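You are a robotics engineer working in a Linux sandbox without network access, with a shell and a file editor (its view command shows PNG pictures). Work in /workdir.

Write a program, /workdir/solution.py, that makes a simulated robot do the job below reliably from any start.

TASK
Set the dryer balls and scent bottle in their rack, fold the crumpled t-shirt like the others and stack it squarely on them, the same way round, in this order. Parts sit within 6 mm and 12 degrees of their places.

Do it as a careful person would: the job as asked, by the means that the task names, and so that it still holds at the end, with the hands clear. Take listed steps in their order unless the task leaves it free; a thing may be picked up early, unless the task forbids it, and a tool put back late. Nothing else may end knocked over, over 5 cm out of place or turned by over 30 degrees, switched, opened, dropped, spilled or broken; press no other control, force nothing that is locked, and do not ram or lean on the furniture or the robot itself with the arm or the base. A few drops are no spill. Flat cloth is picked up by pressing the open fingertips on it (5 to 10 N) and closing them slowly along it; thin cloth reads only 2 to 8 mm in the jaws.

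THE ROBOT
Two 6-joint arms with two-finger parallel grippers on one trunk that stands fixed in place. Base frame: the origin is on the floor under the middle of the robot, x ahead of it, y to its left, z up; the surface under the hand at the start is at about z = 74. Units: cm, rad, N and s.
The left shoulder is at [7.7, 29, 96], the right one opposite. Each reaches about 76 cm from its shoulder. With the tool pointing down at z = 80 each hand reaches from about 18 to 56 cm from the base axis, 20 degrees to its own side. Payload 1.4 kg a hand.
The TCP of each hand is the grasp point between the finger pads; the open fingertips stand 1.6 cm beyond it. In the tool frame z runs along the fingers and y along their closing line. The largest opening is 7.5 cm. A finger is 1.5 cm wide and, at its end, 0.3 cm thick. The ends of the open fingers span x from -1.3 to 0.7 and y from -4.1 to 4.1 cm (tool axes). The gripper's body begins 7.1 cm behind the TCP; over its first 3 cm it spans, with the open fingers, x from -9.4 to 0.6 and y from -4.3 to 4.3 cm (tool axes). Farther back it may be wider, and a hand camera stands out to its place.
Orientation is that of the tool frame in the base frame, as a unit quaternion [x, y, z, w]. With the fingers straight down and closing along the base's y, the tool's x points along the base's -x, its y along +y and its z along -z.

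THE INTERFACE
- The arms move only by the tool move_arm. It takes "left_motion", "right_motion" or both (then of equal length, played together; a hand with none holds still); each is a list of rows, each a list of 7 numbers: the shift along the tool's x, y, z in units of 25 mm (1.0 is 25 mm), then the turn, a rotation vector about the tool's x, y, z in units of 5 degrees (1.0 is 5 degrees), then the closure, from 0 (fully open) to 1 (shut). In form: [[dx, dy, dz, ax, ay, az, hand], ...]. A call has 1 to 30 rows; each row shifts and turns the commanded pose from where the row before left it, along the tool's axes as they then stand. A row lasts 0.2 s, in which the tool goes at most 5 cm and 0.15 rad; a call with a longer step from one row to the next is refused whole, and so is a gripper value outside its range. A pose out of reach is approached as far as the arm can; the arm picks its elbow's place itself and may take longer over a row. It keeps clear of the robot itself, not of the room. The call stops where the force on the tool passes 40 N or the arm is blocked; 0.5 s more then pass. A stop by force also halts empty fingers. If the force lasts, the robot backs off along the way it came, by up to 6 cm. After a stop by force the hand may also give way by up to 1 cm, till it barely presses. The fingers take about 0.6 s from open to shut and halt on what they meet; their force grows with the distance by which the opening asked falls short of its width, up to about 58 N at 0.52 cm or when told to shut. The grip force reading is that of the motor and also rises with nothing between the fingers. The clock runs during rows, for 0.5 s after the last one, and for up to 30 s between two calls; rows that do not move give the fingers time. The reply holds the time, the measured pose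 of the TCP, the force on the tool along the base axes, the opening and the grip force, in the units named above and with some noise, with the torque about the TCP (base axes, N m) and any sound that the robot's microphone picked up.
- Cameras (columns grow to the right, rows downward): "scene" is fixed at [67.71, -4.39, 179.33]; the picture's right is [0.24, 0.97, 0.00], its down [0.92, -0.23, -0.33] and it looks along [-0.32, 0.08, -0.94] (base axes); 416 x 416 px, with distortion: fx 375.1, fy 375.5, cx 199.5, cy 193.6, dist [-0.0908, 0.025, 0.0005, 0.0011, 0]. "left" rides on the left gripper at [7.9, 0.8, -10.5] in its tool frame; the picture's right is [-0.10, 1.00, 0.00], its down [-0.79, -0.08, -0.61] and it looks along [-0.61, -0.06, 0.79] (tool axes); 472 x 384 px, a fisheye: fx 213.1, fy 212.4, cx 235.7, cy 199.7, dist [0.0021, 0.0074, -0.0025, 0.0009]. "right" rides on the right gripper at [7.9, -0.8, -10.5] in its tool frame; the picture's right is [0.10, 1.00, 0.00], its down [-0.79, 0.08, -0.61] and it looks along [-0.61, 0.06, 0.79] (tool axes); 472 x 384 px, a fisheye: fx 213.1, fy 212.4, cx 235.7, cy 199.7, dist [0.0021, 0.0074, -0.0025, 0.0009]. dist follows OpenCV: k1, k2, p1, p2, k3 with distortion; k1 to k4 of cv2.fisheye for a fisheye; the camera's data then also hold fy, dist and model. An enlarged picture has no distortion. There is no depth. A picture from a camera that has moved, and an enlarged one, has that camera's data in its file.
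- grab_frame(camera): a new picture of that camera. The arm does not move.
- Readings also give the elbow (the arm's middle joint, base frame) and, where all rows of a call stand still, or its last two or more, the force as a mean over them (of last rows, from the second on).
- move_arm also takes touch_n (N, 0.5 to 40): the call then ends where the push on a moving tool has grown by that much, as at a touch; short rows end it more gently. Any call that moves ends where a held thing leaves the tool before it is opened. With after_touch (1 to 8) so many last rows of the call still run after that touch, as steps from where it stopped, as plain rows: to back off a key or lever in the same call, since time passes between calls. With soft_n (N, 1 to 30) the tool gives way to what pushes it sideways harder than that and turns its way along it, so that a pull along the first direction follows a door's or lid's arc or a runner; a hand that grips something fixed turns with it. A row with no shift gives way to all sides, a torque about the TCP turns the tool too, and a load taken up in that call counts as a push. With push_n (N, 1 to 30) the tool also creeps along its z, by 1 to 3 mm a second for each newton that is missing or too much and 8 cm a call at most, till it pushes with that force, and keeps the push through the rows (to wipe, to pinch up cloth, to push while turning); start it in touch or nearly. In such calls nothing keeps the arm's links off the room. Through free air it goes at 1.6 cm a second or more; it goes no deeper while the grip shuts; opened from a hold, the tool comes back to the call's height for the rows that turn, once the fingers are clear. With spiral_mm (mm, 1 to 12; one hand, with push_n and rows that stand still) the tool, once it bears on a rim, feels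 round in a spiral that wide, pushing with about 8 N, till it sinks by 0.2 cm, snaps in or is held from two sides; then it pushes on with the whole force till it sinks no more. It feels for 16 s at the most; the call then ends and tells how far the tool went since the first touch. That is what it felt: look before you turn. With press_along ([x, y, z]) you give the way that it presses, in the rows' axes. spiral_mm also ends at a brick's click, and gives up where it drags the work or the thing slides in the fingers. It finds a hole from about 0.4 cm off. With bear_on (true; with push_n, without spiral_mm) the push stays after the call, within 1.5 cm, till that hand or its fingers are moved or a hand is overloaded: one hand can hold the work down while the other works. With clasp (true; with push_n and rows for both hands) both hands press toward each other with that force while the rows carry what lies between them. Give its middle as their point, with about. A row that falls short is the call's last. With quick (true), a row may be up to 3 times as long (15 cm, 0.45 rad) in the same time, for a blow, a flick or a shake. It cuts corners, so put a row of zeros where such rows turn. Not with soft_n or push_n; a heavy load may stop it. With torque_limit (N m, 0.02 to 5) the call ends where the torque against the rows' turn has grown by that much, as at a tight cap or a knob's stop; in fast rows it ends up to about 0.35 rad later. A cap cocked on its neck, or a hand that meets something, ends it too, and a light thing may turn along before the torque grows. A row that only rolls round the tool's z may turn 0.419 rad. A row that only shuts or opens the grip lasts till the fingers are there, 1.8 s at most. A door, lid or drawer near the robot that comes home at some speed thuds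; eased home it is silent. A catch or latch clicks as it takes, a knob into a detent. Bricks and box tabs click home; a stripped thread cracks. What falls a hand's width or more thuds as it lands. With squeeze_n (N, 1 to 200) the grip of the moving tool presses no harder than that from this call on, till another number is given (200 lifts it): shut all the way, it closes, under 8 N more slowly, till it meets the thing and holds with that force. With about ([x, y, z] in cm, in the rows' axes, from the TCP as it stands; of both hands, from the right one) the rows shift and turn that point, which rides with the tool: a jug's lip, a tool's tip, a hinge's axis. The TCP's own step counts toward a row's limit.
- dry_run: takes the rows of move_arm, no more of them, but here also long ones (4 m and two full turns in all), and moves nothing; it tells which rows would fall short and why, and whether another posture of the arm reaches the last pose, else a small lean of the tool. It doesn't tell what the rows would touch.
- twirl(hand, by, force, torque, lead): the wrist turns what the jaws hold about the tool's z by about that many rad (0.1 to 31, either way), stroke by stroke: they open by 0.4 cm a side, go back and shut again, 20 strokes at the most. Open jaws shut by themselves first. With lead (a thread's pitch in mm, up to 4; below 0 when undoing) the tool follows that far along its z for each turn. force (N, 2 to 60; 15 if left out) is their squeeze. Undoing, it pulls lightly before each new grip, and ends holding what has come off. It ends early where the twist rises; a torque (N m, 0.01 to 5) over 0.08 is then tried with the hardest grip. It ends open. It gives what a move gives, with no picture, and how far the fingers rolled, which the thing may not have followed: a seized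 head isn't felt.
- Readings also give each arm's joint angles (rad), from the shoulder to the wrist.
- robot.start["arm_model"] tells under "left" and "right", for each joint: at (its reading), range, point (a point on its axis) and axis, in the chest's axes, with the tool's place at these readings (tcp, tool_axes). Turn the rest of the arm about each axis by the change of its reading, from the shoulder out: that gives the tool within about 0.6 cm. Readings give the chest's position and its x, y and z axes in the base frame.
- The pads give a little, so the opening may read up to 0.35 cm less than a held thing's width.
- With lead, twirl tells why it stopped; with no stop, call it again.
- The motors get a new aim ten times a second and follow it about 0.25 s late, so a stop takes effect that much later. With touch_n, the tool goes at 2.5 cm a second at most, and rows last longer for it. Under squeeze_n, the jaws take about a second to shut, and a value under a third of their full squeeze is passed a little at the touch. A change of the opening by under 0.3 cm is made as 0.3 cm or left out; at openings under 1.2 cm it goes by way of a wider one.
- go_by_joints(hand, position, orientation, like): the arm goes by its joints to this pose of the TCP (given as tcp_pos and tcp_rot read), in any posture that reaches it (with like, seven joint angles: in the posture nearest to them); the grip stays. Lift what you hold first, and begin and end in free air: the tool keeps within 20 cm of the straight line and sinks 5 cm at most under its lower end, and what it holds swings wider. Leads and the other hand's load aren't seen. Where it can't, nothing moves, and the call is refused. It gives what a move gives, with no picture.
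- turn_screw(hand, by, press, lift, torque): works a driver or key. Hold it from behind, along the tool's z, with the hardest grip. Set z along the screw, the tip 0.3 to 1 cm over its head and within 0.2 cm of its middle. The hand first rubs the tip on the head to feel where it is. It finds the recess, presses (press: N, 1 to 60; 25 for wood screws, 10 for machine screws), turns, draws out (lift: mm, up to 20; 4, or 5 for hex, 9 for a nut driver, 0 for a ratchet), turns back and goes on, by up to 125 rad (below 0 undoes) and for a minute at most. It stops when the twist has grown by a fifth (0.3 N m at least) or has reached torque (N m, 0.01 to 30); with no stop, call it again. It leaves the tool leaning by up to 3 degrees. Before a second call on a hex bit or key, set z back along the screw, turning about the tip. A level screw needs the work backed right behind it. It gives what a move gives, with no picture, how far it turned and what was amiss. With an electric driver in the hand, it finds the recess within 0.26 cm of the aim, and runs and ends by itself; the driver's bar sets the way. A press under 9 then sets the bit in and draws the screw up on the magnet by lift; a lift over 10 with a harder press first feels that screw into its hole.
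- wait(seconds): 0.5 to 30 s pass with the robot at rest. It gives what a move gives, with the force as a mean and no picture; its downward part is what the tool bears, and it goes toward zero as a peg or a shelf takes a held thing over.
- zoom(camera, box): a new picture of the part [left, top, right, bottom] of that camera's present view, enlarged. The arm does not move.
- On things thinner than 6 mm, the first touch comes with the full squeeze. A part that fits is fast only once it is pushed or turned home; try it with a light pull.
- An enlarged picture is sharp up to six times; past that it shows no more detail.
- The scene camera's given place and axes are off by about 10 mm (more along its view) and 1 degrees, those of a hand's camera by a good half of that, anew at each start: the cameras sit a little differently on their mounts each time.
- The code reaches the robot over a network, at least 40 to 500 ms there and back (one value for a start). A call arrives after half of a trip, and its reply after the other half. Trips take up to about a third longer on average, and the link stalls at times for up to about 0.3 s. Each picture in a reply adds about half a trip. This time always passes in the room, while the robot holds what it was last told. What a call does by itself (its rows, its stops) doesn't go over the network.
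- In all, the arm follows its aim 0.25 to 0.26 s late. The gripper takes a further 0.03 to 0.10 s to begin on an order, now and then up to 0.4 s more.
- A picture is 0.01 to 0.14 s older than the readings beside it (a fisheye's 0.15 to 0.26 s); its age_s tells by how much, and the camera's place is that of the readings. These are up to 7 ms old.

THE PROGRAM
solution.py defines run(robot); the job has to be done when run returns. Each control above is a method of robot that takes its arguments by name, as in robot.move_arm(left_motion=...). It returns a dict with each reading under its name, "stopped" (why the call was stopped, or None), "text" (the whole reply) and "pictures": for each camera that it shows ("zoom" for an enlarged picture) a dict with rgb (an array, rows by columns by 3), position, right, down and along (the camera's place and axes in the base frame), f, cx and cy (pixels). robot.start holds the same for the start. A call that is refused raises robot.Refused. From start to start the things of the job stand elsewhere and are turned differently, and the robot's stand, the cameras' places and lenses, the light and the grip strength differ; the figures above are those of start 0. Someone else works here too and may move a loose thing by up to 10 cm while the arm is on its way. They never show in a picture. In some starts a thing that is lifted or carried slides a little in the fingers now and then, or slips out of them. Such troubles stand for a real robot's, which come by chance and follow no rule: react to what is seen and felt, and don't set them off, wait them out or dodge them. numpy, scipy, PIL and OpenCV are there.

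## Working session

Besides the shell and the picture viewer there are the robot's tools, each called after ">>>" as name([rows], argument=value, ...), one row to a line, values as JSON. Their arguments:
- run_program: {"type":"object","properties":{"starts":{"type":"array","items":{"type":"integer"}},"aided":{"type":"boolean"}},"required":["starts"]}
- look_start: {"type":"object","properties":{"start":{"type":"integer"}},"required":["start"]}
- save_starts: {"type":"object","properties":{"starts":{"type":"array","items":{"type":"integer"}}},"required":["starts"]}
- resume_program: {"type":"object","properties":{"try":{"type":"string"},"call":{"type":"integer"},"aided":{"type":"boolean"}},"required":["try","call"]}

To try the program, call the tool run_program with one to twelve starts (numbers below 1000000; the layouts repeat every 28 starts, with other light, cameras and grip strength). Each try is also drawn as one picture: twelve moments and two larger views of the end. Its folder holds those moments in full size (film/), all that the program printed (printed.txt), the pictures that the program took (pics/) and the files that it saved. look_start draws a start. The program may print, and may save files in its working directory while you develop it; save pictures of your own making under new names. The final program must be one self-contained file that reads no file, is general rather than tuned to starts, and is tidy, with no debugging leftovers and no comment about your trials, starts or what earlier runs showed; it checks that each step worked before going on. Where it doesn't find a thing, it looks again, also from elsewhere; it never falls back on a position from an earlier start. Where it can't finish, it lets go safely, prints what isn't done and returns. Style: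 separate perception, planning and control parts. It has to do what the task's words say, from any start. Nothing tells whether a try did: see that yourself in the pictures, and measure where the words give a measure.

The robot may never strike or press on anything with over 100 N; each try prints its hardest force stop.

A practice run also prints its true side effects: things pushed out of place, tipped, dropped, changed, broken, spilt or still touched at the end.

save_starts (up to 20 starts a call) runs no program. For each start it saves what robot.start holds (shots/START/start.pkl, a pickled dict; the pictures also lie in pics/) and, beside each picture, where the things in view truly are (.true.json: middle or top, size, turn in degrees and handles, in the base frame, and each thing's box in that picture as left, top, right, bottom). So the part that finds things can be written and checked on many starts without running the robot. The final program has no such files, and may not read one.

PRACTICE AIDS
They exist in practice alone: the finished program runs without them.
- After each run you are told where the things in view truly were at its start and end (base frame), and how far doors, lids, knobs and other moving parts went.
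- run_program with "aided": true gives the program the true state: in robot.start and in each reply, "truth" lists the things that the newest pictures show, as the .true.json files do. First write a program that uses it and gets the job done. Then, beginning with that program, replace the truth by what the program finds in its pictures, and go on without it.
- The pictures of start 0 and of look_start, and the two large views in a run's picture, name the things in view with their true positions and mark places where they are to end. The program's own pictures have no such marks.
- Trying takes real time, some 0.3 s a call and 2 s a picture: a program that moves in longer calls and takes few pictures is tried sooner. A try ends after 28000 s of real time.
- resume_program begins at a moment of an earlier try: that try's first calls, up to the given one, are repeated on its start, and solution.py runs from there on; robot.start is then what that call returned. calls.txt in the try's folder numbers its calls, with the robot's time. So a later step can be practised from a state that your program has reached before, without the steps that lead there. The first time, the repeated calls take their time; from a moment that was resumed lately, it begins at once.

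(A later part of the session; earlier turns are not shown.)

```bash
cd /workdir; wc -l src/*.py; cat src/a_head.py
```

```text
   227 src/a_head.py
   467 src/b_see.py
   287 src/b_see_cloth.py
    43 src/c_eyes.py
   240 src/d_plan.py
   290 src/e_plan_cloth.py
   160 src/f_control.py
   546 src/g_job.py
   481 src/h_fold.py
    13 src/z_run.py
  2754 total
"""Rack the dryer balls and the scent bottle, fold the t-shirt and stack it on the pile.

The file has five parts: geometry, perception, planning, control and the job itself.
Lengths are in cm and angles in degrees, in the robot's base frame, unless a name says otherwise.
"""
import contextlib
import itertools
import math
import re
import time
from collections import namedtuple

import cv2
import numpy as np
from scipy import ndimage
from scipy.optimize import least_squares
from scipy.spatial.transform import Rotation

SIDE = {"left": 1.0, "right": -1.0}
OTHER = {"left": "right", "right": "left"}
TABLE_Z = 74.0
UP = np.array([0.0, 0.0, 1.0])

BALL_RADIUS = 2.6
BALL_Z = TABLE_Z + BALL_RADIUS
SEATED_BALL_Z = TABLE_Z + 3.5
BOTTLE_RADIUS, BOTTLE_HEIGHT = 1.2, 6.4
CAP_RADIUS, CAP_FOOT = 0.9, 4.7

RACK_SIZE = (13.2, 24.4)
RACK_Z = TABLE_Z + 1.8
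SEATS = np.array([(u, v) for v in (-8.8, -2.1, 4.6) for u in (-3.4, 3.4)])
SEAT_RADIUS = 2.0
SOCKET = np.array([0.0, 10.2])
SOCKET_RADIUS, SOCKET_DEPTH = 1.35, 1.3

PILE_SIZE = (22.9, 18.9)
PILE_Z = TABLE_Z + 4.2


class Trouble(Exception):
    """A step did not work out."""


class Spoiled(Exception):
    """The shirt does not lie as it should, and has to be spread out anew."""


# ----------------------------------------------------------------------------------------------
# Geometry
# ----------------------------------------------------------------------------------------------

def unit(angle):
    return np.array([math.cos(math.radians(angle)), math.sin(math.radians(angle))])


def angle_of(vector):
    return math.degrees(math.atan2(vector[1], vector[0]))


def wrap(angle, period=360.0):
    return (angle + period / 2) % period - period / 2


def length(vector):
    return np.linalg.norm(vector, axis=-1)


def first(items):
    return items[0]


def last(items):
    return items[-1]


def at(xy, z):
    """Points of the plane, raised to the height z."""
    xy = np.asarray(xy, float)[..., :2]
    return np.concatenate([xy, np.broadcast_to(z, xy.shape[:-1])[..., None]], axis=-1)


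class Frame:
    """A place and a heading on the table."""

    def __init__(self, origin, heading):
        self.origin, self.heading = np.array(origin[:2], float), float(heading)
        self.axes = np.array([unit(heading), unit(heading + 90)])

    def world(self, local):
        return self.origin + np.asarray(local, float) @ self.axes

    def local(self, world):
        return (np.asarray(world, float)[..., :2] - self.origin) @ self.axes.T

    def distance(self, world, size):
        """Signed distance of points from the rectangle of this size round the origin."""
        beyond = np.abs(self.local(world)) - np.array(size) / 2
        return length(np.maximum(beyond, 0)) + np.minimum(beyond.max(axis=-1), 0)


def turn_about(vector):
    """The rotation matrix of a rotation vector in rad."""
    return cv2.Rodrigues(np.asarray(vector, float))[0]


def attitude(yaw, lean=(0.0, 0.0)):
    """A hand pointing down, closing along yaw + 90, its fingers leaning toward the vector lean."""
    c, s = unit(yaw)
    upright = np.array([[-c, -s, 0.0], [-s, c, 0.0], [0.0, 0.0, -1.0]])
    return turn_about(np.radians([lean[1], -lean[0], 0.0])) @ upright


def yaw_and_lean(rot):
    """The inverse of attitude."""
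    fingers = rot[:, 2]
    lean = unit(angle_of(fingers)) * math.degrees(math.acos(min(1.0, max(-1.0, -fingers[2]))))
    upright = turn_about(np.radians([-lean[1], lean[0], 0.0])) @ rot
    return angle_of(-upright[:, 0]), lean


Pose = namedtuple("Pose", "pos rot")

JOINT_LOW = (-2.583, -1.536, 0.5, -1.536, 0.035, -2.059)
JOINT_HIGH = (3.019, 2.059, 3.054, 1.536, 3.107, 2.059)
UPPER_ARM, FOREARM, WRIST_LINK, ELBOW_BEND = 26.4, 25.225, 7.4, 0.2402
WRIST = np.array([-4.4, 0.0, -16.63])
FINGERTIP = np.array([-0.3, 0.0, 1.6])


def arm_base(hand):
    return np.array([6.0, 30.0 * SIDE[hand]])


def bearing(hand, point):
    return angle_of(np.asarray(point)[:2] - arm_base(hand))


def stretch(hand, point):
    """How far a point lies from the arm's upright axis."""
    return length(np.asarray(point)[..., :2] - arm_base(hand))


def joints(hand, pose):
    """The joint angles (rad) that give this pose, or None if it is too far."""
    side = SIDE[hand]
    wx, wy, wz = (pose.pos + pose.rot @ WRIST - (6.0, 30.0 * side, 96.0)).tolist()
    swing = math.atan2(wy, wx)
    c, s = math.cos(swing), math.sin(swing)
    (xx, yx, zx), (xy, yy, zy), (_, _, zz) = pose.rot.tolist()
    pitch = math.atan2(zx * c + zy * s, zz) % (2 * math.pi)
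    out = math.hypot(wx, wy) - 2.0 - WRIST_LINK * math.sin(pitch)
    up = wz - WRIST_LINK * math.cos(pitch)
    cosine = (out ** 2 + up ** 2 - UPPER_ARM ** 2 - FOREARM ** 2) / (2 * UPPER_ARM * FOREARM)
    if abs(cosine) >= 1:
        return None
    bend = math.acos(cosine)
    shoulder = math.atan2(out, up) - math.atan2(FOREARM * math.sin(bend), UPPER_ARM + FOREARM * cosine)
    elbow = bend + ELBOW_BEND
    sway = math.asin(max(-1.0, min(1.0, zy * c - zx * s)))
    roll = math.atan2(xy * c - xx * s, yy * c - yx * s)
    return -side * swing, shoulder, elbow, pitch - shoulder - elbow, math.pi / 2 + side * sway, -side * roll


def body_gap(pose):
    """The free space between a hand and the robot's stand, trunk and shoulders."""
    centres, radii = hand_balls(pose)
    x, y, z = centres.T
    stand = np.maximum(x - 18.3, np.maximum(z - 86.3, np.abs(y) - 44.0)) + STAND_ALLOWANCES
    trunk = np.maximum(x - np.interp(z, (94.0, 99.0), (10.0, 14.5)), np.abs(y) - 20.0)
    shoulder = np.hypot(x - 7.7, np.abs(y) - 30.0) - 6.0 + np.maximum(z - 99.0, 0.0)
    return (np.minimum(np.minimum(stand, trunk), shoulder) - radii).min()


def finger_overlap(pose, opening):
    """How far the fingertips come closer to the robot's stand than it allows; above it, they may."""
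    tips = pose.pos + np.array([(x, side * (opening / 2 + 0.4), 1.6) for x in (-1.3, 0.7) for side in (-1, 1)]) @ pose.rot.T
    return (16.9 - tips[:, 0]).max() - max(0.0, tips[:, 2].min() - 87.0) / 2 - max(0.0, abs(pose.pos[1]) - 48.0) / 2


def reachable(hand, pose, margin=0.06):
    """Whether the arm can take this pose, clear of its joints' ends and of the robot's body."""
    angles = joints(hand, pose)
    if angles is None or not all(lo + margin < q < hi - margin for lo, q, hi in zip(JOINT_LOW, angles, JOINT_HIGH)):
        return False
    return pose.pos[0] > 38.0 or body_gap(pose) > 25.0 * margin


HAND_BALLS = np.array([  # x, y, z in the tool frame and radius of the balls that fill a hand
    (-1.5, 0.0, -3.5, 2.0), (-1.5, -3.0, -8.5, 2.2), (-1.5, 3.0, -8.5, 2.2), (-7.2, -2.2, -8.8, 2.2),
    (-7.2, 2.2, -8.8, 2.2), (-4.4, 0.0, -11.0, 4.6), (-4.4, 0.0, -16.6, 5.0), (8.2, 0.0, -10.8, 2.0),
    (3.5, 0.0, -13.5, 1.2)])
STAND_ALLOWANCES = np.array([1.4, 0.0, 0.0, 0.0, 0.0, 0.0, 0.0, 1.2, 0.0])  # the fingers and the camera may pass closer
HAND_CORNERS = np.array([  # the same for the parts of a hand that stand out most
    (2.2, -3.8, 0.6, 1.4), (2.2, 3.8, 0.6, 1.4), (-7.7, -2.1, -3.8, 0.7), (-7.7, 2.1, -3.8, 0.7), (0.9, -6.4, -6.0, 0.5), (0.9, 6.4, -6.0, 0.5),
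    (-8.6, -5.4, -6.5, 1.2), (-8.6, 5.4, -6.5, 1.2), (-4.7, 0.0, -8.0, 2.0), (3.4, 0.0, -12.4, 0.7), (9.7, 0.0, -12.5, 0.5), (7.6, 0.0, -14.0, 0.3)])
ARM_RADII = np.array([3.65, 3.45, 5.0, 5.0, 4.5, 4.5, 4.5, 5.0])


def hand_balls(pose, balls=HAND_BALLS):
    return pose.pos + balls[:, :3] @ pose.rot.T, balls[:, 3]


def arm_balls(hand, pose, balls=HAND_BALLS):
    """Centres and radii of balls that cover the hand, the wrist and the forearm."""
    centres, radii = hand_balls(pose, balls)
    swing, shoulder, elbow, wrist = (joints(hand, pose) or (-SIDE[hand] * math.radians(bearing(hand, pose.pos)), 1.4, 0.3, 0.0))[:4]
    out, pitch = at(unit(math.degrees(-SIDE[hand] * swing)), 0.0), shoulder + elbow + wrist
    joint = at(arm_base(hand), 96.0) + 2.0 * out + UPPER_ARM * (math.sin(shoulder) * out + math.cos(shoulder) * UP)
    middle, down = pose.pos + pose.rot @ WRIST, math.sin(pitch) * out + math.cos(pitch) * UP
    motor = middle - 6.5 * (math.cos(pitch) * out - math.sin(pitch) * UP)
    forearm = joint + np.outer((0.93, 0.7, 0.47, 0.23, 0.0), middle - WRIST_LINK * down - joint)
    return np.vstack([centres, motor, middle, middle - 6.3 * down, forearm]), np.append(radii, ARM_RADII)


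def arm_gap(left, right):
    """The free space between the two arms at these poses."""
    (a, ra), (b, rb) = arm_balls("left", left, HAND_CORNERS), arm_balls("right", right, HAND_CORNERS)
    return (length(a[:, None] - b) - ra[:, None] - rb).min()


def drawn_together(left, right, by):
    """The two poses, each moved by so much along the line between the arms' nearest parts."""
    (a, ra), (b, rb) = arm_balls("left", left, HAND_CORNERS), arm_balls("right", right, HAND_CORNERS)
    i, j = np.unravel_index((length(a[:, None] - b) - ra[:, None] - rb).argmin(), (len(a), len(b)))
    way = by * (b[j] - a[i]) / length(b[j] - a[i])
    return Pose(left.pos + way, left.rot), Pose(right.pos - way, right.rot)
```

```bash
cd /workdir; cat src/h_fold.py
```

```text
CLOTH_FORCE, CLOTH_THICKNESS = 40.0, (0.1, 1.6)
HEM_WIDTH, SHOULDER_WIDTH, WIDEST_STRIP, FOLDED_LENGTH = 16.8, 17.2, 20.6, 22.3
ROUNDS = 7
HEAP_AREA, HEAP_DIRECTIONS = 450.0, (125.0, 192.0)


class ClothHands:
    """Pinches cloth that the scene camera has shown, carries it and lets it go."""

    def __init__(self, place):
        self.place, self.arms, self.eyes = place, place.arms, place.eyes
        self.offsets, self.held, self.caution = {hand: [] for hand in SIDE}, {}, 0.6

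    def offset(self, hand, point):
        """By how much the arm's readings differ from the scene camera's view near a point, as learned at the pinches."""
        known = self.offsets[hand] + [(point + (60.0, 0.0, 0.0), np.zeros(3))]
        weights = [0.7 ** (len(known) - k) / (length((point - spot)[:2]) + 2.0) ** 3 for k, (spot, _) in enumerate(known)]
        return np.average([offset for _, offset in known], axis=0, weights=weights)

    def plan(self, options, waypoints):
        """The score, the pinches and the paths of the best carry that the robot allows."""
        plans = plan_carries(options, waypoints, self.place.obstacles())
        for margin, (score, pinches, paths) in itertools.product((self.caution + 0.7, self.caution), plans):
            read = {hand: [shifted(pose, self.offset(hand, pose.pos)) for pose in with_hops(hand, path)] for hand, path in paths.items()}
            if len(pinches) == 1 or self.arms.keep_apart(read, margin):
                if len(pinches) == 2: log('   gap %.1f margin %.1f' % (min(map(arm_gap, *read.values())), margin))  #D
                return score, pinches, paths
        return -math.inf, None, None

    def plan_alone(self, options, waypoints):
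        """The pinch of the hand that follows the waypoints better."""
        return max((self.plan({hand: options[hand]}, {hand: waypoints}) for hand in options), key=first)[1]

    def sight(self, hand, shirt, spot):
        """Where a spot of the shirt lies in the arm's readings, told by the shirt's rim in the picture from above."""
        view, guess = self.eyes.hand(hand), self.offset(hand, spot) * (1, 1, 0)
        rim = shirt.rim[length(shirt.rim - spot[:2]) < 18.0]
        seen, turn, match = register(view, at(rim, CLOTH_Z) + guess, shirt.outward(rim), spot + guess,
                                     np.array([1.3, 1.3, 0.8, 0.06, 0.06, 0.05]), 0.5)
        tip = view.tool.pos + view.tool.rot @ FINGERTIP
        log('   sight', hand, spot[:2], 'guess', guess, 'offset', tip + (seen - tip) @ turn - spot, '%.2f' % match)  #D
        if match < 0.4:
            raise Trouble("the shirt does not lie where it did")
        return tip + (seen - tip) @ turn

    def rehearse(self, shirt, paths, spots):
        """Takes the empty hands to where a carry will end, to learn how their readings differ there, and back."""
        above = {hand: raised(path[0], SAFE_Z - path[0].pos[2]) for hand, path in paths.items()}
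        self.arms.travel(above)
        self.arms.move({hand: [raised(path[-1], 3.0)] for hand, path in paths.items()})
        for hand, spot in spots.items():
            with contextlib.suppress(Trouble):
                self.offsets[hand].append((spot, self.sight(hand, shirt, spot) - spot))
        self.arms.move({hand: [pose] for hand, pose in above.items()})

    def miss(self, hand, shirt, pinch):
        """The way along the table from the fingertips, which bear on it, to the spot that they are to pinch."""
        view = self.eyes.hand(hand)
        tip = view.tool.pos + view.tool.rot @ fingertip(pinch.pose.rot)
        distances = length(shirt.rim - pinch.spot[:2])
        rim = shirt.rim[distances < distances.min() + 5.0]
        seen, _, match = register(view, tip + at(rim - pinch.spot[:2], 0.3), shirt.outward(rim), tip,
                                  np.array([0.9, 0.9, 0.15, 0.04, 0.04, 0.05]), 1.0)
        log('   miss', hand, seen - tip, '%.2f' % match, 'z %.1f' % tip[2])  #D
        return (seen - tip) * (1, 1, 0) * (match > 0.5)

    def tip(self, hand, pinch):
        pose = self.arms.pose(hand)
        return pose.pos + pose.rot @ fingertip(pinch.pose.rot)

    def touch(self, shirt, pinches, aims):
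        """Brings the fingertips down on their spots. Mends the aims, which are in the arms' readings, where they miss."""
        arms, hands = self.arms, list(aims)
        for last_try in (False, False, True):
            above = {hand: arms.pose(hand).pos - self.tip(hand, pinches[hand]) + aims[hand] + 2.0 * UP for hand in hands}
            arms.shift({hand: above[hand] - arms.pose(hand).pos for hand in hands})
            arms.settle(above, 0.35, 2, (1, 1, 0))
            arms.press(hands, 2.0)
            for hand in hands[:]:
                miss, tip, spot = self.miss(hand, shirt, pinches[hand]), self.tip(hand, pinches[hand]), pinches[hand].spot
                self.offsets[hand].append((spot, tip + miss - 0.4 * UP - spot))
                aims[hand] = at(aims[hand] + miss, min(tip[2], aims[hand][2] + 0.5))
                if length(miss) < 0.8 or last_try:
                    hands.remove(hand)
            if not hands:
                return
            self.hover(hands)

    def hover(self, hands):
        self.arms.shift({hand: (4.3 + self.arms.lag(hand)) * UP for hand in hands})

    def pinch(self, shirt, pinches, opening=3.5):
        arms = self.arms
        if not pinches:
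            raise Trouble("the hands cannot reach the shirt")
        arms.park([hand for hand in SIDE if hand not in pinches])
        arms.plan_opening(pinches, opening)
        log('  pinch', {h: (p.spot[:2], int(p.yaw), p.tilt, round(float(p.score), 1)) for h, p in pinches.items()})  #D
        arms.travel({hand: shifted(pinch.pose, self.offset(hand, pinch.spot) + 4.0 * UP) for hand, pinch in pinches.items()})
        aims = {hand: self.sight(hand, shirt, pinch.spot) for hand, pinch in pinches.items()}
        self.held = dict(pinches)
        for wider, dip in ((0.5, 0.0), (1.2, 0.07), (None, None)):
            self.touch(shirt, self.held, aims)
            arms.shut(aims, CLOTH_FORCE)
            log('   shut', [arms.opening(h) for h in aims])  #D
            aims = {hand: aim for hand, aim in aims.items() if not self.holds(hand)}
            if not aims or not wider:
                break
            self.hover(aims)
            arms.plan_opening(aims, opening + wider)
            for hand in aims:
                inward = at(-0.6 * unit(pinches[hand].outward), 0.0)
                aims[hand] = aims[hand] + inward
                self.held[hand] = self.held[hand]._replace(spot=self.held[hand].spot + inward)
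            arms.move({hand: [Pose(arms.aim[hand].pos + 0.1 * UP, turn_about(at(dip * unit(pinches[hand].outward + 90), 0.0)) @ arms.aim[hand].rot)]
                       for hand in aims})
        self.check()

    def holds(self, hand):
        return CLOTH_THICKNESS[0] <= self.arms.opening(hand) <= CLOTH_THICKNESS[1]

    def check(self):
        for hand in self.held:
            if not self.holds(hand):
                raise Trouble(f"the {hand} hand holds no cloth")

    def carry(self, waypoints, step=3.0, settle=False):
        paths = {}
        for hand, pinch in self.held.items():
            ahead = [Waypoint(point + self.offset(hand, point), turn, lean) for point, turn, lean in waypoints[hand]]
            paths[hand] = follow(hand, pinch, ahead, np.zeros((0, 4)), NEEDED_EASINGS)[0]
            if paths[hand] is None:
                raise Trouble(f"the {hand} arm cannot carry the shirt there")
        self.arms.move(paths, step)
        if settle:
            self.arms.settle({hand: path[-1].pos for hand, path in paths.items()}, 0.45, 1, (1, 1, 0))
        log('   carried', {h: (self.arms.pose(h).pos - p[-1].pos, self.arms.opening(h)) for h, p in paths.items()})  #D
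        self.check()

    def release(self, onward=(0.0, 0.0), opening=2.7):
        """Lets go and rises; moving onward meanwhile lays the pinched edge down."""
        hands, self.held = list(self.held), {}
        if hands:
            self.arms.set_opening(hands, opening)
            self.arms.shift({hand: at(onward, 5.0) for hand in hands})

    def put_down(self):
        """Ends a carry that went wrong: brings cloth that hangs high back to where it was taken, and lets go."""
        if self.arms.unsure == set(SIDE):
            self.caution = min(self.caution + 0.4, 1.8)
        try:
            if any(self.arms.aim[hand].pos[2] > 84.0 for hand in self.held):
                self.arms.move({hand: [shifted(pinch.pose, self.offset(hand, pinch.spot) + 4.5 * UP)] for hand, pinch in self.held.items()})
        except Trouble as trouble:
            print(f"Putting the shirt down: {trouble}.")
        try:
            self.release()
        except Trouble as trouble:
            print(f"Letting the shirt go: {trouble}.")


class Folding:
    """Spreads the shirt, folds it and stacks it on the pile."""

    def __init__(self, place):
        self.place, self.arms, self.eyes, self.hands = place, place.arms, place.eyes, ClothHands(place)
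        self.site = self.frame = None
        self.chance, self.leeway, self.mishaps = np.random.default_rng(0), 0.0, 0

    def run(self):
        """Gives what is left undone. A fold that does not come out neat is shaken out and made again."""
        place = self.place
        place.cloth = np.zeros((0, 2))
        place.find_pile()
        self.site = Site(place.table, place.rack, place.pile, self.eyes.scene())
        for count in range(ROUNDS):
            try:
                self.spread(count == 0)
                self.fold_sides()
                self.attempt("Folding the shirt in half", self.fold_in_half)
                self.attempt("Stacking the shirt", self.stack)
                return []
            except Spoiled as reason:
                print(f"Folding the shirt anew: {reason}.")
                self.leeway += 0.1
        return ["the shirt is not folded and stacked"]

    def recover(self, name, trouble):
        print(f"{name}: {trouble}.")
        self.mishaps += 1
        self.hands.put_down()

    def attempt(self, name, step, *arguments):
        self.mishaps = 0
        for _ in range(3):
            try:
                return step(*arguments)
            except Trouble as trouble:
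                self.recover(name, trouble)
        raise Spoiled(name.lower() + " did not work")

    def options(self, hand, spot, outward, slack):
        """The pinches at a spot on the table. After mishaps, chance has a say in which is best."""
        options = pinch_options(hand, at(spot, TABLE_Z), outward, slack, self.place.obstacles())
        return [option._replace(score=option.score + self.chance.normal(0.0, 0.08 * min(self.mishaps, 3))) for option in options]

    def edge_options(self, hand, shirt, near, inside, slack):
        """The pinches that take the shirt's rim near a place, so far inside it."""
        rim = shirt.nearest(near + self.chance.normal(0.0, 0.6 * min(self.mishaps, 3), 2))
        spot = rim - inside * shirt.outward(rim)
        return self.options(hand, spot, angle_of(shirt.outward(rim)), slack) if spot[0] > self.place.table.near + 1.2 else []

    # Spreading

    def spread(self, heaped):
        """Lays the shirt out flat and face down, with the collar toward the robot."""
        lays, self.mishaps = [], 0
        for count in range(20):
            mark('spread', self)  #D
            try:
                shirt = self.place.look_at_shirt()
                collar, body = find_neck(shirt)
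                if collar and not shirt.face_up:
                    self.frame = body_frame(shirt, collar)
                    if lies_flat(shirt, self.frame, 0.9 + 0.04 * count) and self.site.suits(self.frame):
                        return
                self.lay_anew(shirt, collar, body, lays, heaped and count < 3)
                self.mishaps = 0
            except Trouble as trouble:
                self.recover("Spreading the shirt", trouble)
        raise Spoiled("it could not be spread out")

    def lay_anew(self, shirt, collar, body, lays, heaped):
        """Lays the shirt down by the best hold that it offers, and notes which; no hold is tried on and on."""
        if collar and lays.count("shoulders") < 4:
            lays.append("shoulders")
            if self.lay_by_shoulders(shirt, collar):
                return
        if body and lays.count("hem") < 2:
            lays.append("hem")
            if self.lay_by_hem(shirt, body):
                return
        lays.clear()
        if heaped and shirt.area < HEAP_AREA:
            self.open_heap(shirt)
        elif not any(self.shake_out(shirt, pair) for pair in corner_pairs(shirt, body, self.chance)):
            self.fetch(shirt)

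    def open_heap(self, shirt):
        """Shakes a heap out by its corners on the near side. If the hands cannot take both, draws the left one out first."""
        corners = shirt.corners()
        pair = corners[[(corners @ unit(direction)).argmax() for direction in HEAP_DIRECTIONS]]
        if not self.shake_out(shirt, pair) and not any(self.tug(shirt, pair[0], 8.0 * unit(way)) for way in (100, 130, 70)):
            raise Trouble("the hands cannot reach the heap")

    def fetch(self, shirt):
        """Drags a shirt that two hands cannot take toward the middle of the free table."""
        way = self.site.middle - shirt.centre + self.chance.normal(0.0, 3.0, 2)
        corners = sorted(shirt.corners(), key=lambda corner: -corner @ way)
        if not any(self.tug(shirt, corner, way * (1.0 + 6.0 / length(way))) for corner in corners):
            raise Trouble("the hands cannot reach the shirt")

    def tug(self, shirt, corner, way):
        """Draws a corner along the table with either hand. Gives whether the arms can do so."""
        waypoints = [Waypoint(at(corner + share * way, TABLE_Z + 2.0), 0.0, None) for share in (0.1, 0.5, 1.0)]
        pinches = self.hands.plan_alone({hand: self.edge_options(hand, shirt, corner, 0.9, 50) for hand in SIDE}, waypoints)
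        if pinches:
            log('  tug', way)  #D
            self.hands.pinch(shirt, pinches, 3.0)
            self.hands.carry({hand: waypoints for hand in pinches})
            self.hands.release(way / length(way), 3.0)
        return bool(pinches)

    def plan_lay(self, options, goals, lay, width=None):
        """The pinches and the goal of the first lay that the arms can make."""
        if all(options.values()):
            start, apart = bar_frame({hand: options[hand][0].spot for hand in SIDE})
            for goal in goals * int(abs(wrap(start.heading)) < 115):
                stations = hoist_stations(start, goal, lay) + lay_stations(goal, lay)
                widths = [apart] * len(HOIST) + [max(apart, width or apart)] * len(lay)
                waypoints = {hand: [bar_waypoints([station], wide, start.heading)[hand][0] for station, wide in zip(stations, widths)]
                             for hand in SIDE}
                pinches = self.hands.plan(options, waypoints)[1]
                if pinches:
                    return pinches, goal
        return None, None

    def shake_out(self, shirt, pair):
        """Lifts the shirt by two corners, draws them apart and lays it down away from the robot. Gives whether the arms can do so."""
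        hands = self.hands
        options = {hand: self.edge_options(hand, shirt, corner, 0.9, 50) for hand, corner in zip(SIDE, pair)}
        pinches, goal = self.plan_lay(options, self.site.for_shaking[:2], LAY_AWAY, SHAKE_WIDTH)
        if pinches is None:
            return False
        hands.pinch(shirt, pinches, 3.0)
        start, width = bar_frame({hand: pinch.spot for hand, pinch in pinches.items()})
        hoist = hoist_stations(start, goal, LAY_AWAY)
        hands.carry(bar_waypoints(hoist, width, start.heading), 4.0)
        while width < SHAKE_WIDTH:
            before, step = self.span(), min(7.0, SHAKE_WIDTH - width)
            hands.carry(bar_waypoints(hoist[-1:], width + step, start.heading))
            if self.span() - before < step - 2.2:
                width = self.span() - 1.0
                log('   taut at', width)  #D
                break
            width += step
        hands.carry(bar_waypoints(lay_stations(goal, LAY_AWAY), width, start.heading), 4.0)
        hands.release(opening=3.0)
        return True

    def span(self):
        return length(self.arms.pose("left").pos - self.arms.pose("right").pos)

    def lay_by_shoulders(self, shirt, collar):
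        """Lays the shirt down by its shoulders, which leaves it face down. Gives whether the arms can do so."""
        for reach in SHOULDER_REACHES:
            log('  shoulder lay', reach)  #D
            spots = shoulder_spots(shirt, collar, reach)
            options = {hand: self.edge_options(hand, shirt, spot, 0.5, 30) for hand, spot in zip(SIDE, spots)}
            if length(spots[0] - spots[1]) > 20.0 and self.lay_toward(shirt, options, shoulder_lay(reach)):
                return True
        return False

    def lay_by_hem(self, shirt, body):
        """Lays the shirt down by its hem, which draws out a collar that is tucked under. Gives whether the arms can do so."""
        log('  hem lay')  #D
        for ahead, lay in ((45.0, LAY_FARTHER_TOWARD), (36.5, LAY_FARTHER_TOWARD), (36.5, LAY_TOWARD), (32.0, LAY_TOWARD)):
            options = {hand: self.edge_options(hand, shirt, spot, 0.9, 50) for hand, spot in zip(SIDE, body_spots(shirt, body, ahead, 18.0))}
            if self.lay_toward(shirt, options, lay):
                return True
        return False

    def lay_toward(self, shirt, options, lay):
        """Lifts the shirt and lays it down toward the robot, so that it trails flat behind the hands."""
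        hands = self.hands
        pinches, goal = self.plan_lay(options, self.site.for_folding, lay)
        if pinches is None:
            return False
        hands.pinch(shirt, pinches)
        start, width = bar_frame({hand: pinch.spot for hand, pinch in pinches.items()})
        hands.carry(bar_waypoints(hoist_stations(start, goal, lay), width + 0.5, start.heading), 4.0)
        hands.carry(bar_waypoints(lay_stations(goal, lay), width + 0.5, start.heading))
        hands.release(-3.0 * unit(goal.heading), 3.0)
        return True

    # Folding

    def look(self):
        shirt = self.place.look_at_shirt()
        self.frame = follow_neck(shirt, self.frame)
        log('strip', self.frame.origin, *np.array([shirt.sides(self.frame, a) for a in (5, 11, 17, 23, 29, 35, 41)]).T, ts())  #D
        ahead = self.frame.local(shirt.rim)[:, 0]
        if abs(ahead.min()) > 3.5 or abs(ahead.max() - SHIRT_LENGTH - 1.5) > 4.0:
            raise Spoiled("it does not lie stretched out")
        return shirt

    def fold_flap(self, shirt, grip, side, width, stations, lift, drop):
        """Turns the cloth at a place over, so that the shirt gets this width at the stations along its axis.

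        The hand stops short, and goes on by what the scene camera shows of the crease. Gives whether a hand can do so."""
        frame, hands = self.frame, self.hands
        other = np.mean([abs(shirt.sides(frame, ahead)[int(side < 0)]) for ahead in stations])
        crease = side * (width / 2 + np.clip(width / 2 - other, -0.7, 0.7) * (other < width / 2 + 2.5))
        held = np.array([grip[0], 2 * crease - grip[1] + 1.5 * side])
        waypoints = flap_waypoints(frame.world(grip), frame.world(held), lift, drop)
        height = waypoints[-1].point[2]
        options = {hand: self.options(hand, frame.world(grip), frame.heading + 90 * side, 30) for hand in SIDE}
        pinches = hands.plan_alone(options, waypoints + [Waypoint(at(frame.world(held - (0.0, 3.0 * side)), height), 0.0, None)])
        if pinches is None:
            return False
        hands.pinch(shirt, pinches)
        for _ in range(4):
            hands.carry({hand: waypoints for hand in pinches}, 2.0, settle=True)
            view = self.eyes.zoom(frame.world((np.mean(stations), crease)), 16.0)
            points = find_crease(view, frame, stations, side)
            log('   crease %.1f' % crease, 'held', held, points[:, 0].astype(int), points[:, 1])  #D
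            pull = crease_pull(points, held, crease) if len(points) else np.array([0.0, 2 * crease - grip[1] - held[1]])
            if abs(pull[0]) < 1.2 and pull[1] * side > -0.6:
                break
            held = np.clip(held + pull, (grip[0] - 5.0, -9.0), (grip[0] + 3.0, 9.0))
            waypoints = [Waypoint(at(frame.world(held), height), 0.0, None)]
        hands.release(-1.0 * side * frame.axes[1])
        return True

    def fold_hem_corner(self, side):
        shirt = self.look()
        for ahead in shirt.end(self.frame, side * 12.0) - np.array([5.5, 7.5, 9.5, 11.5]):
            grip = (ahead, shirt.sides(self.frame, ahead)[int(side > 0)] - side)
            if self.fold_flap(shirt, grip, side, HEM_WIDTH, ahead + np.arange(-3.0, 3.1, 1.5), 4.5, 1.2):
                return
        raise Trouble("the hands cannot reach the hem")

    def fold_sleeve(self, side):
        shirt = self.look()
        rim = self.frame.local(shirt.rim)
        outermost = rim[side * rim[:, 1] > (side * rim[:, 1]).max() - 1.0].mean(axis=0)
        if not self.fold_flap(shirt, outermost - (0.0, 0.6 * side), side, SHOULDER_WIDTH, np.arange(6.0, 21.0, 2.0), 7.0, 1.5):
            raise Trouble("the hands cannot reach the sleeve")

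    def tidy_strip(self):
        """Folds in what still sticks out at the sides. Gives the strip."""
        for last_look in (False, False, False, True):
            shirt = self.look()
            self.frame = body_frame(shirt, self.frame)
            rim = self.frame.local(shirt.rim)
            log('   width %.1f %.1f' % (rim[:, 1].min(), rim[:, 1].max()))  #D
            if np.ptp(rim[:, 1]) < WIDEST_STRIP + self.leeway:
                return shirt
            side = np.sign(rim[np.abs(rim[:, 1]).argmax(), 1])
            tip = rim[side * rim[:, 1] > (side * rim[:, 1]).max() - 0.5]
            tip = tip[len(tip) // 2] - (0.0, 0.6 * side)
            stations = np.clip(tip[0], 8.0, SHIRT_LENGTH - 4.0) + np.arange(-3.0, 3.1, 1.5)
            if last_look or not self.fold_flap(shirt, tip, side, SHOULDER_WIDTH, stations, 4.5, 1.5):
                raise Spoiled("it is too wide")

    def fold_sides(self):
        mark('sides', self)  #D
        for step, side in itertools.product((self.fold_hem_corner, self.fold_sleeve), (1, -1)):
            self.attempt("Folding a side in", step, side)

    def fold_in_half(self):
        """Lifts the neck, which draws the hem nearer, and lays it just beyond the hem."""
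        mark('half', self)  #D
        hands, shirt, frame = self.hands, self.tidy_strip(), self.frame
        strip = np.mean([shirt.end(frame, across) for across in (-6.0, 0.0, 6.0)])
        for wider in (0.0, 0.6, 1.2):
            grips = neck_grips(shirt, frame, wider)
            options = {hand: self.options(hand, frame.world(grips[hand]), frame.heading + 180 - 10 * side, 20) for hand, side in SIDE.items()}
            waypoints = neck_waypoints(frame, grips, NECK_LIFT + half_fold_stations(strip - 12.0))
            _, pinches, paths = hands.plan(options, waypoints)
            log('   half', frame.origin, '%.1f strip %.1f' % (frame.heading, strip), np.array(list(grips.values())).ravel())  #D
            if pinches:
                hands.rehearse(shirt, paths, {hand: at(waypoints[hand][-1].point, TABLE_Z) for hand in SIDE})
                break
        hands.pinch(shirt, pinches)
        hands.carry(neck_waypoints(frame, grips, NECK_LIFT))
        middle = frame.world((22.0, 0.0))
        lying = find_shirt(self.eyes.zoom(middle, 24.0), middle, 26.0, self.place.pile)
        if lying is None:
            raise Trouble("the hem is not seen")
        hem = np.mean([lying.end(frame, across) for across in (-6.0, 0.0, 6.0)])
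        aside = np.mean([lying.sides(frame, hem - back) for back in (3.0, 5.0, 7.0)])
        log('   hem %.1f aside %.1f' % (hem, aside), ts())  #D
        frame = Frame(frame.world((0.0, np.clip(aside, -2.0, 2.0))), frame.heading)
        beyond = np.clip(2 * FOLDED_LENGTH - strip - 3.0, 0.0, 2.5)
        hands.carry(neck_waypoints(frame, grips, half_fold_stations(hem + beyond)), settle=True)
        hands.release(2.0 * unit(frame.heading), 2.3)
        self.frame = Frame(frame.world((hem - 9.0, 0.0)), frame.heading)

    # Stacking

    def stack(self):
        mark('stack', self)  #D
        place, hands = self.place, self.hands
        shirt = place.look_at_shirt()
        package, size = find_package(shirt, self.frame.heading)
        faults = [fault for fault, excess in package_faults(shirt, package, size).items() if excess > self.leeway]
        log('package', package.origin, '%.1f' % package.heading, 'size', size, 'fill %.2f' % (shirt.area / size.prod()), ts())  #D
        if faults:
            raise Spoiled(", ".join(faults))
        place.look_at_pile(17.0)
        lookout_pose = self.arms.aim["right"]
        rim = package.local(shirt.rim)
        grip = rim[(rim @ (1.0, 1.0)).argmin()] + (1.5, 1.5)
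        log('   grip', grip)  #D
        waypoints = {"right": square_drag(package, grip, place.pile)}
        options = self.options("right", package.world(grip), package.heading + angle_of(grip), 10)
        self.eyes.zoom(place.pile.origin, 19.0)  #D
        hands.pinch(shirt, hands.plan({"right": options}, waypoints)[1], 4.5)
        hands.offsets["right"].append((at(place.pile.origin, TABLE_Z), np.zeros(3)))
        hands.carry(waypoints, settle=True)
        self.arms.shift({"right": -1.0 * UP})
        self.eyes.zoom(place.pile.origin, 19.0); log('held', te())  #D
        hands.release(opening=3.7)
        mark('stacked', self)  #D
        self.arms.travel({"right": lookout_pose})
        self.eyes.hand("right"); log('over', te())  #D
        self.arms.park()
        self.eyes.zoom(place.pile.origin, 19.0); log('end', te())  #D
```

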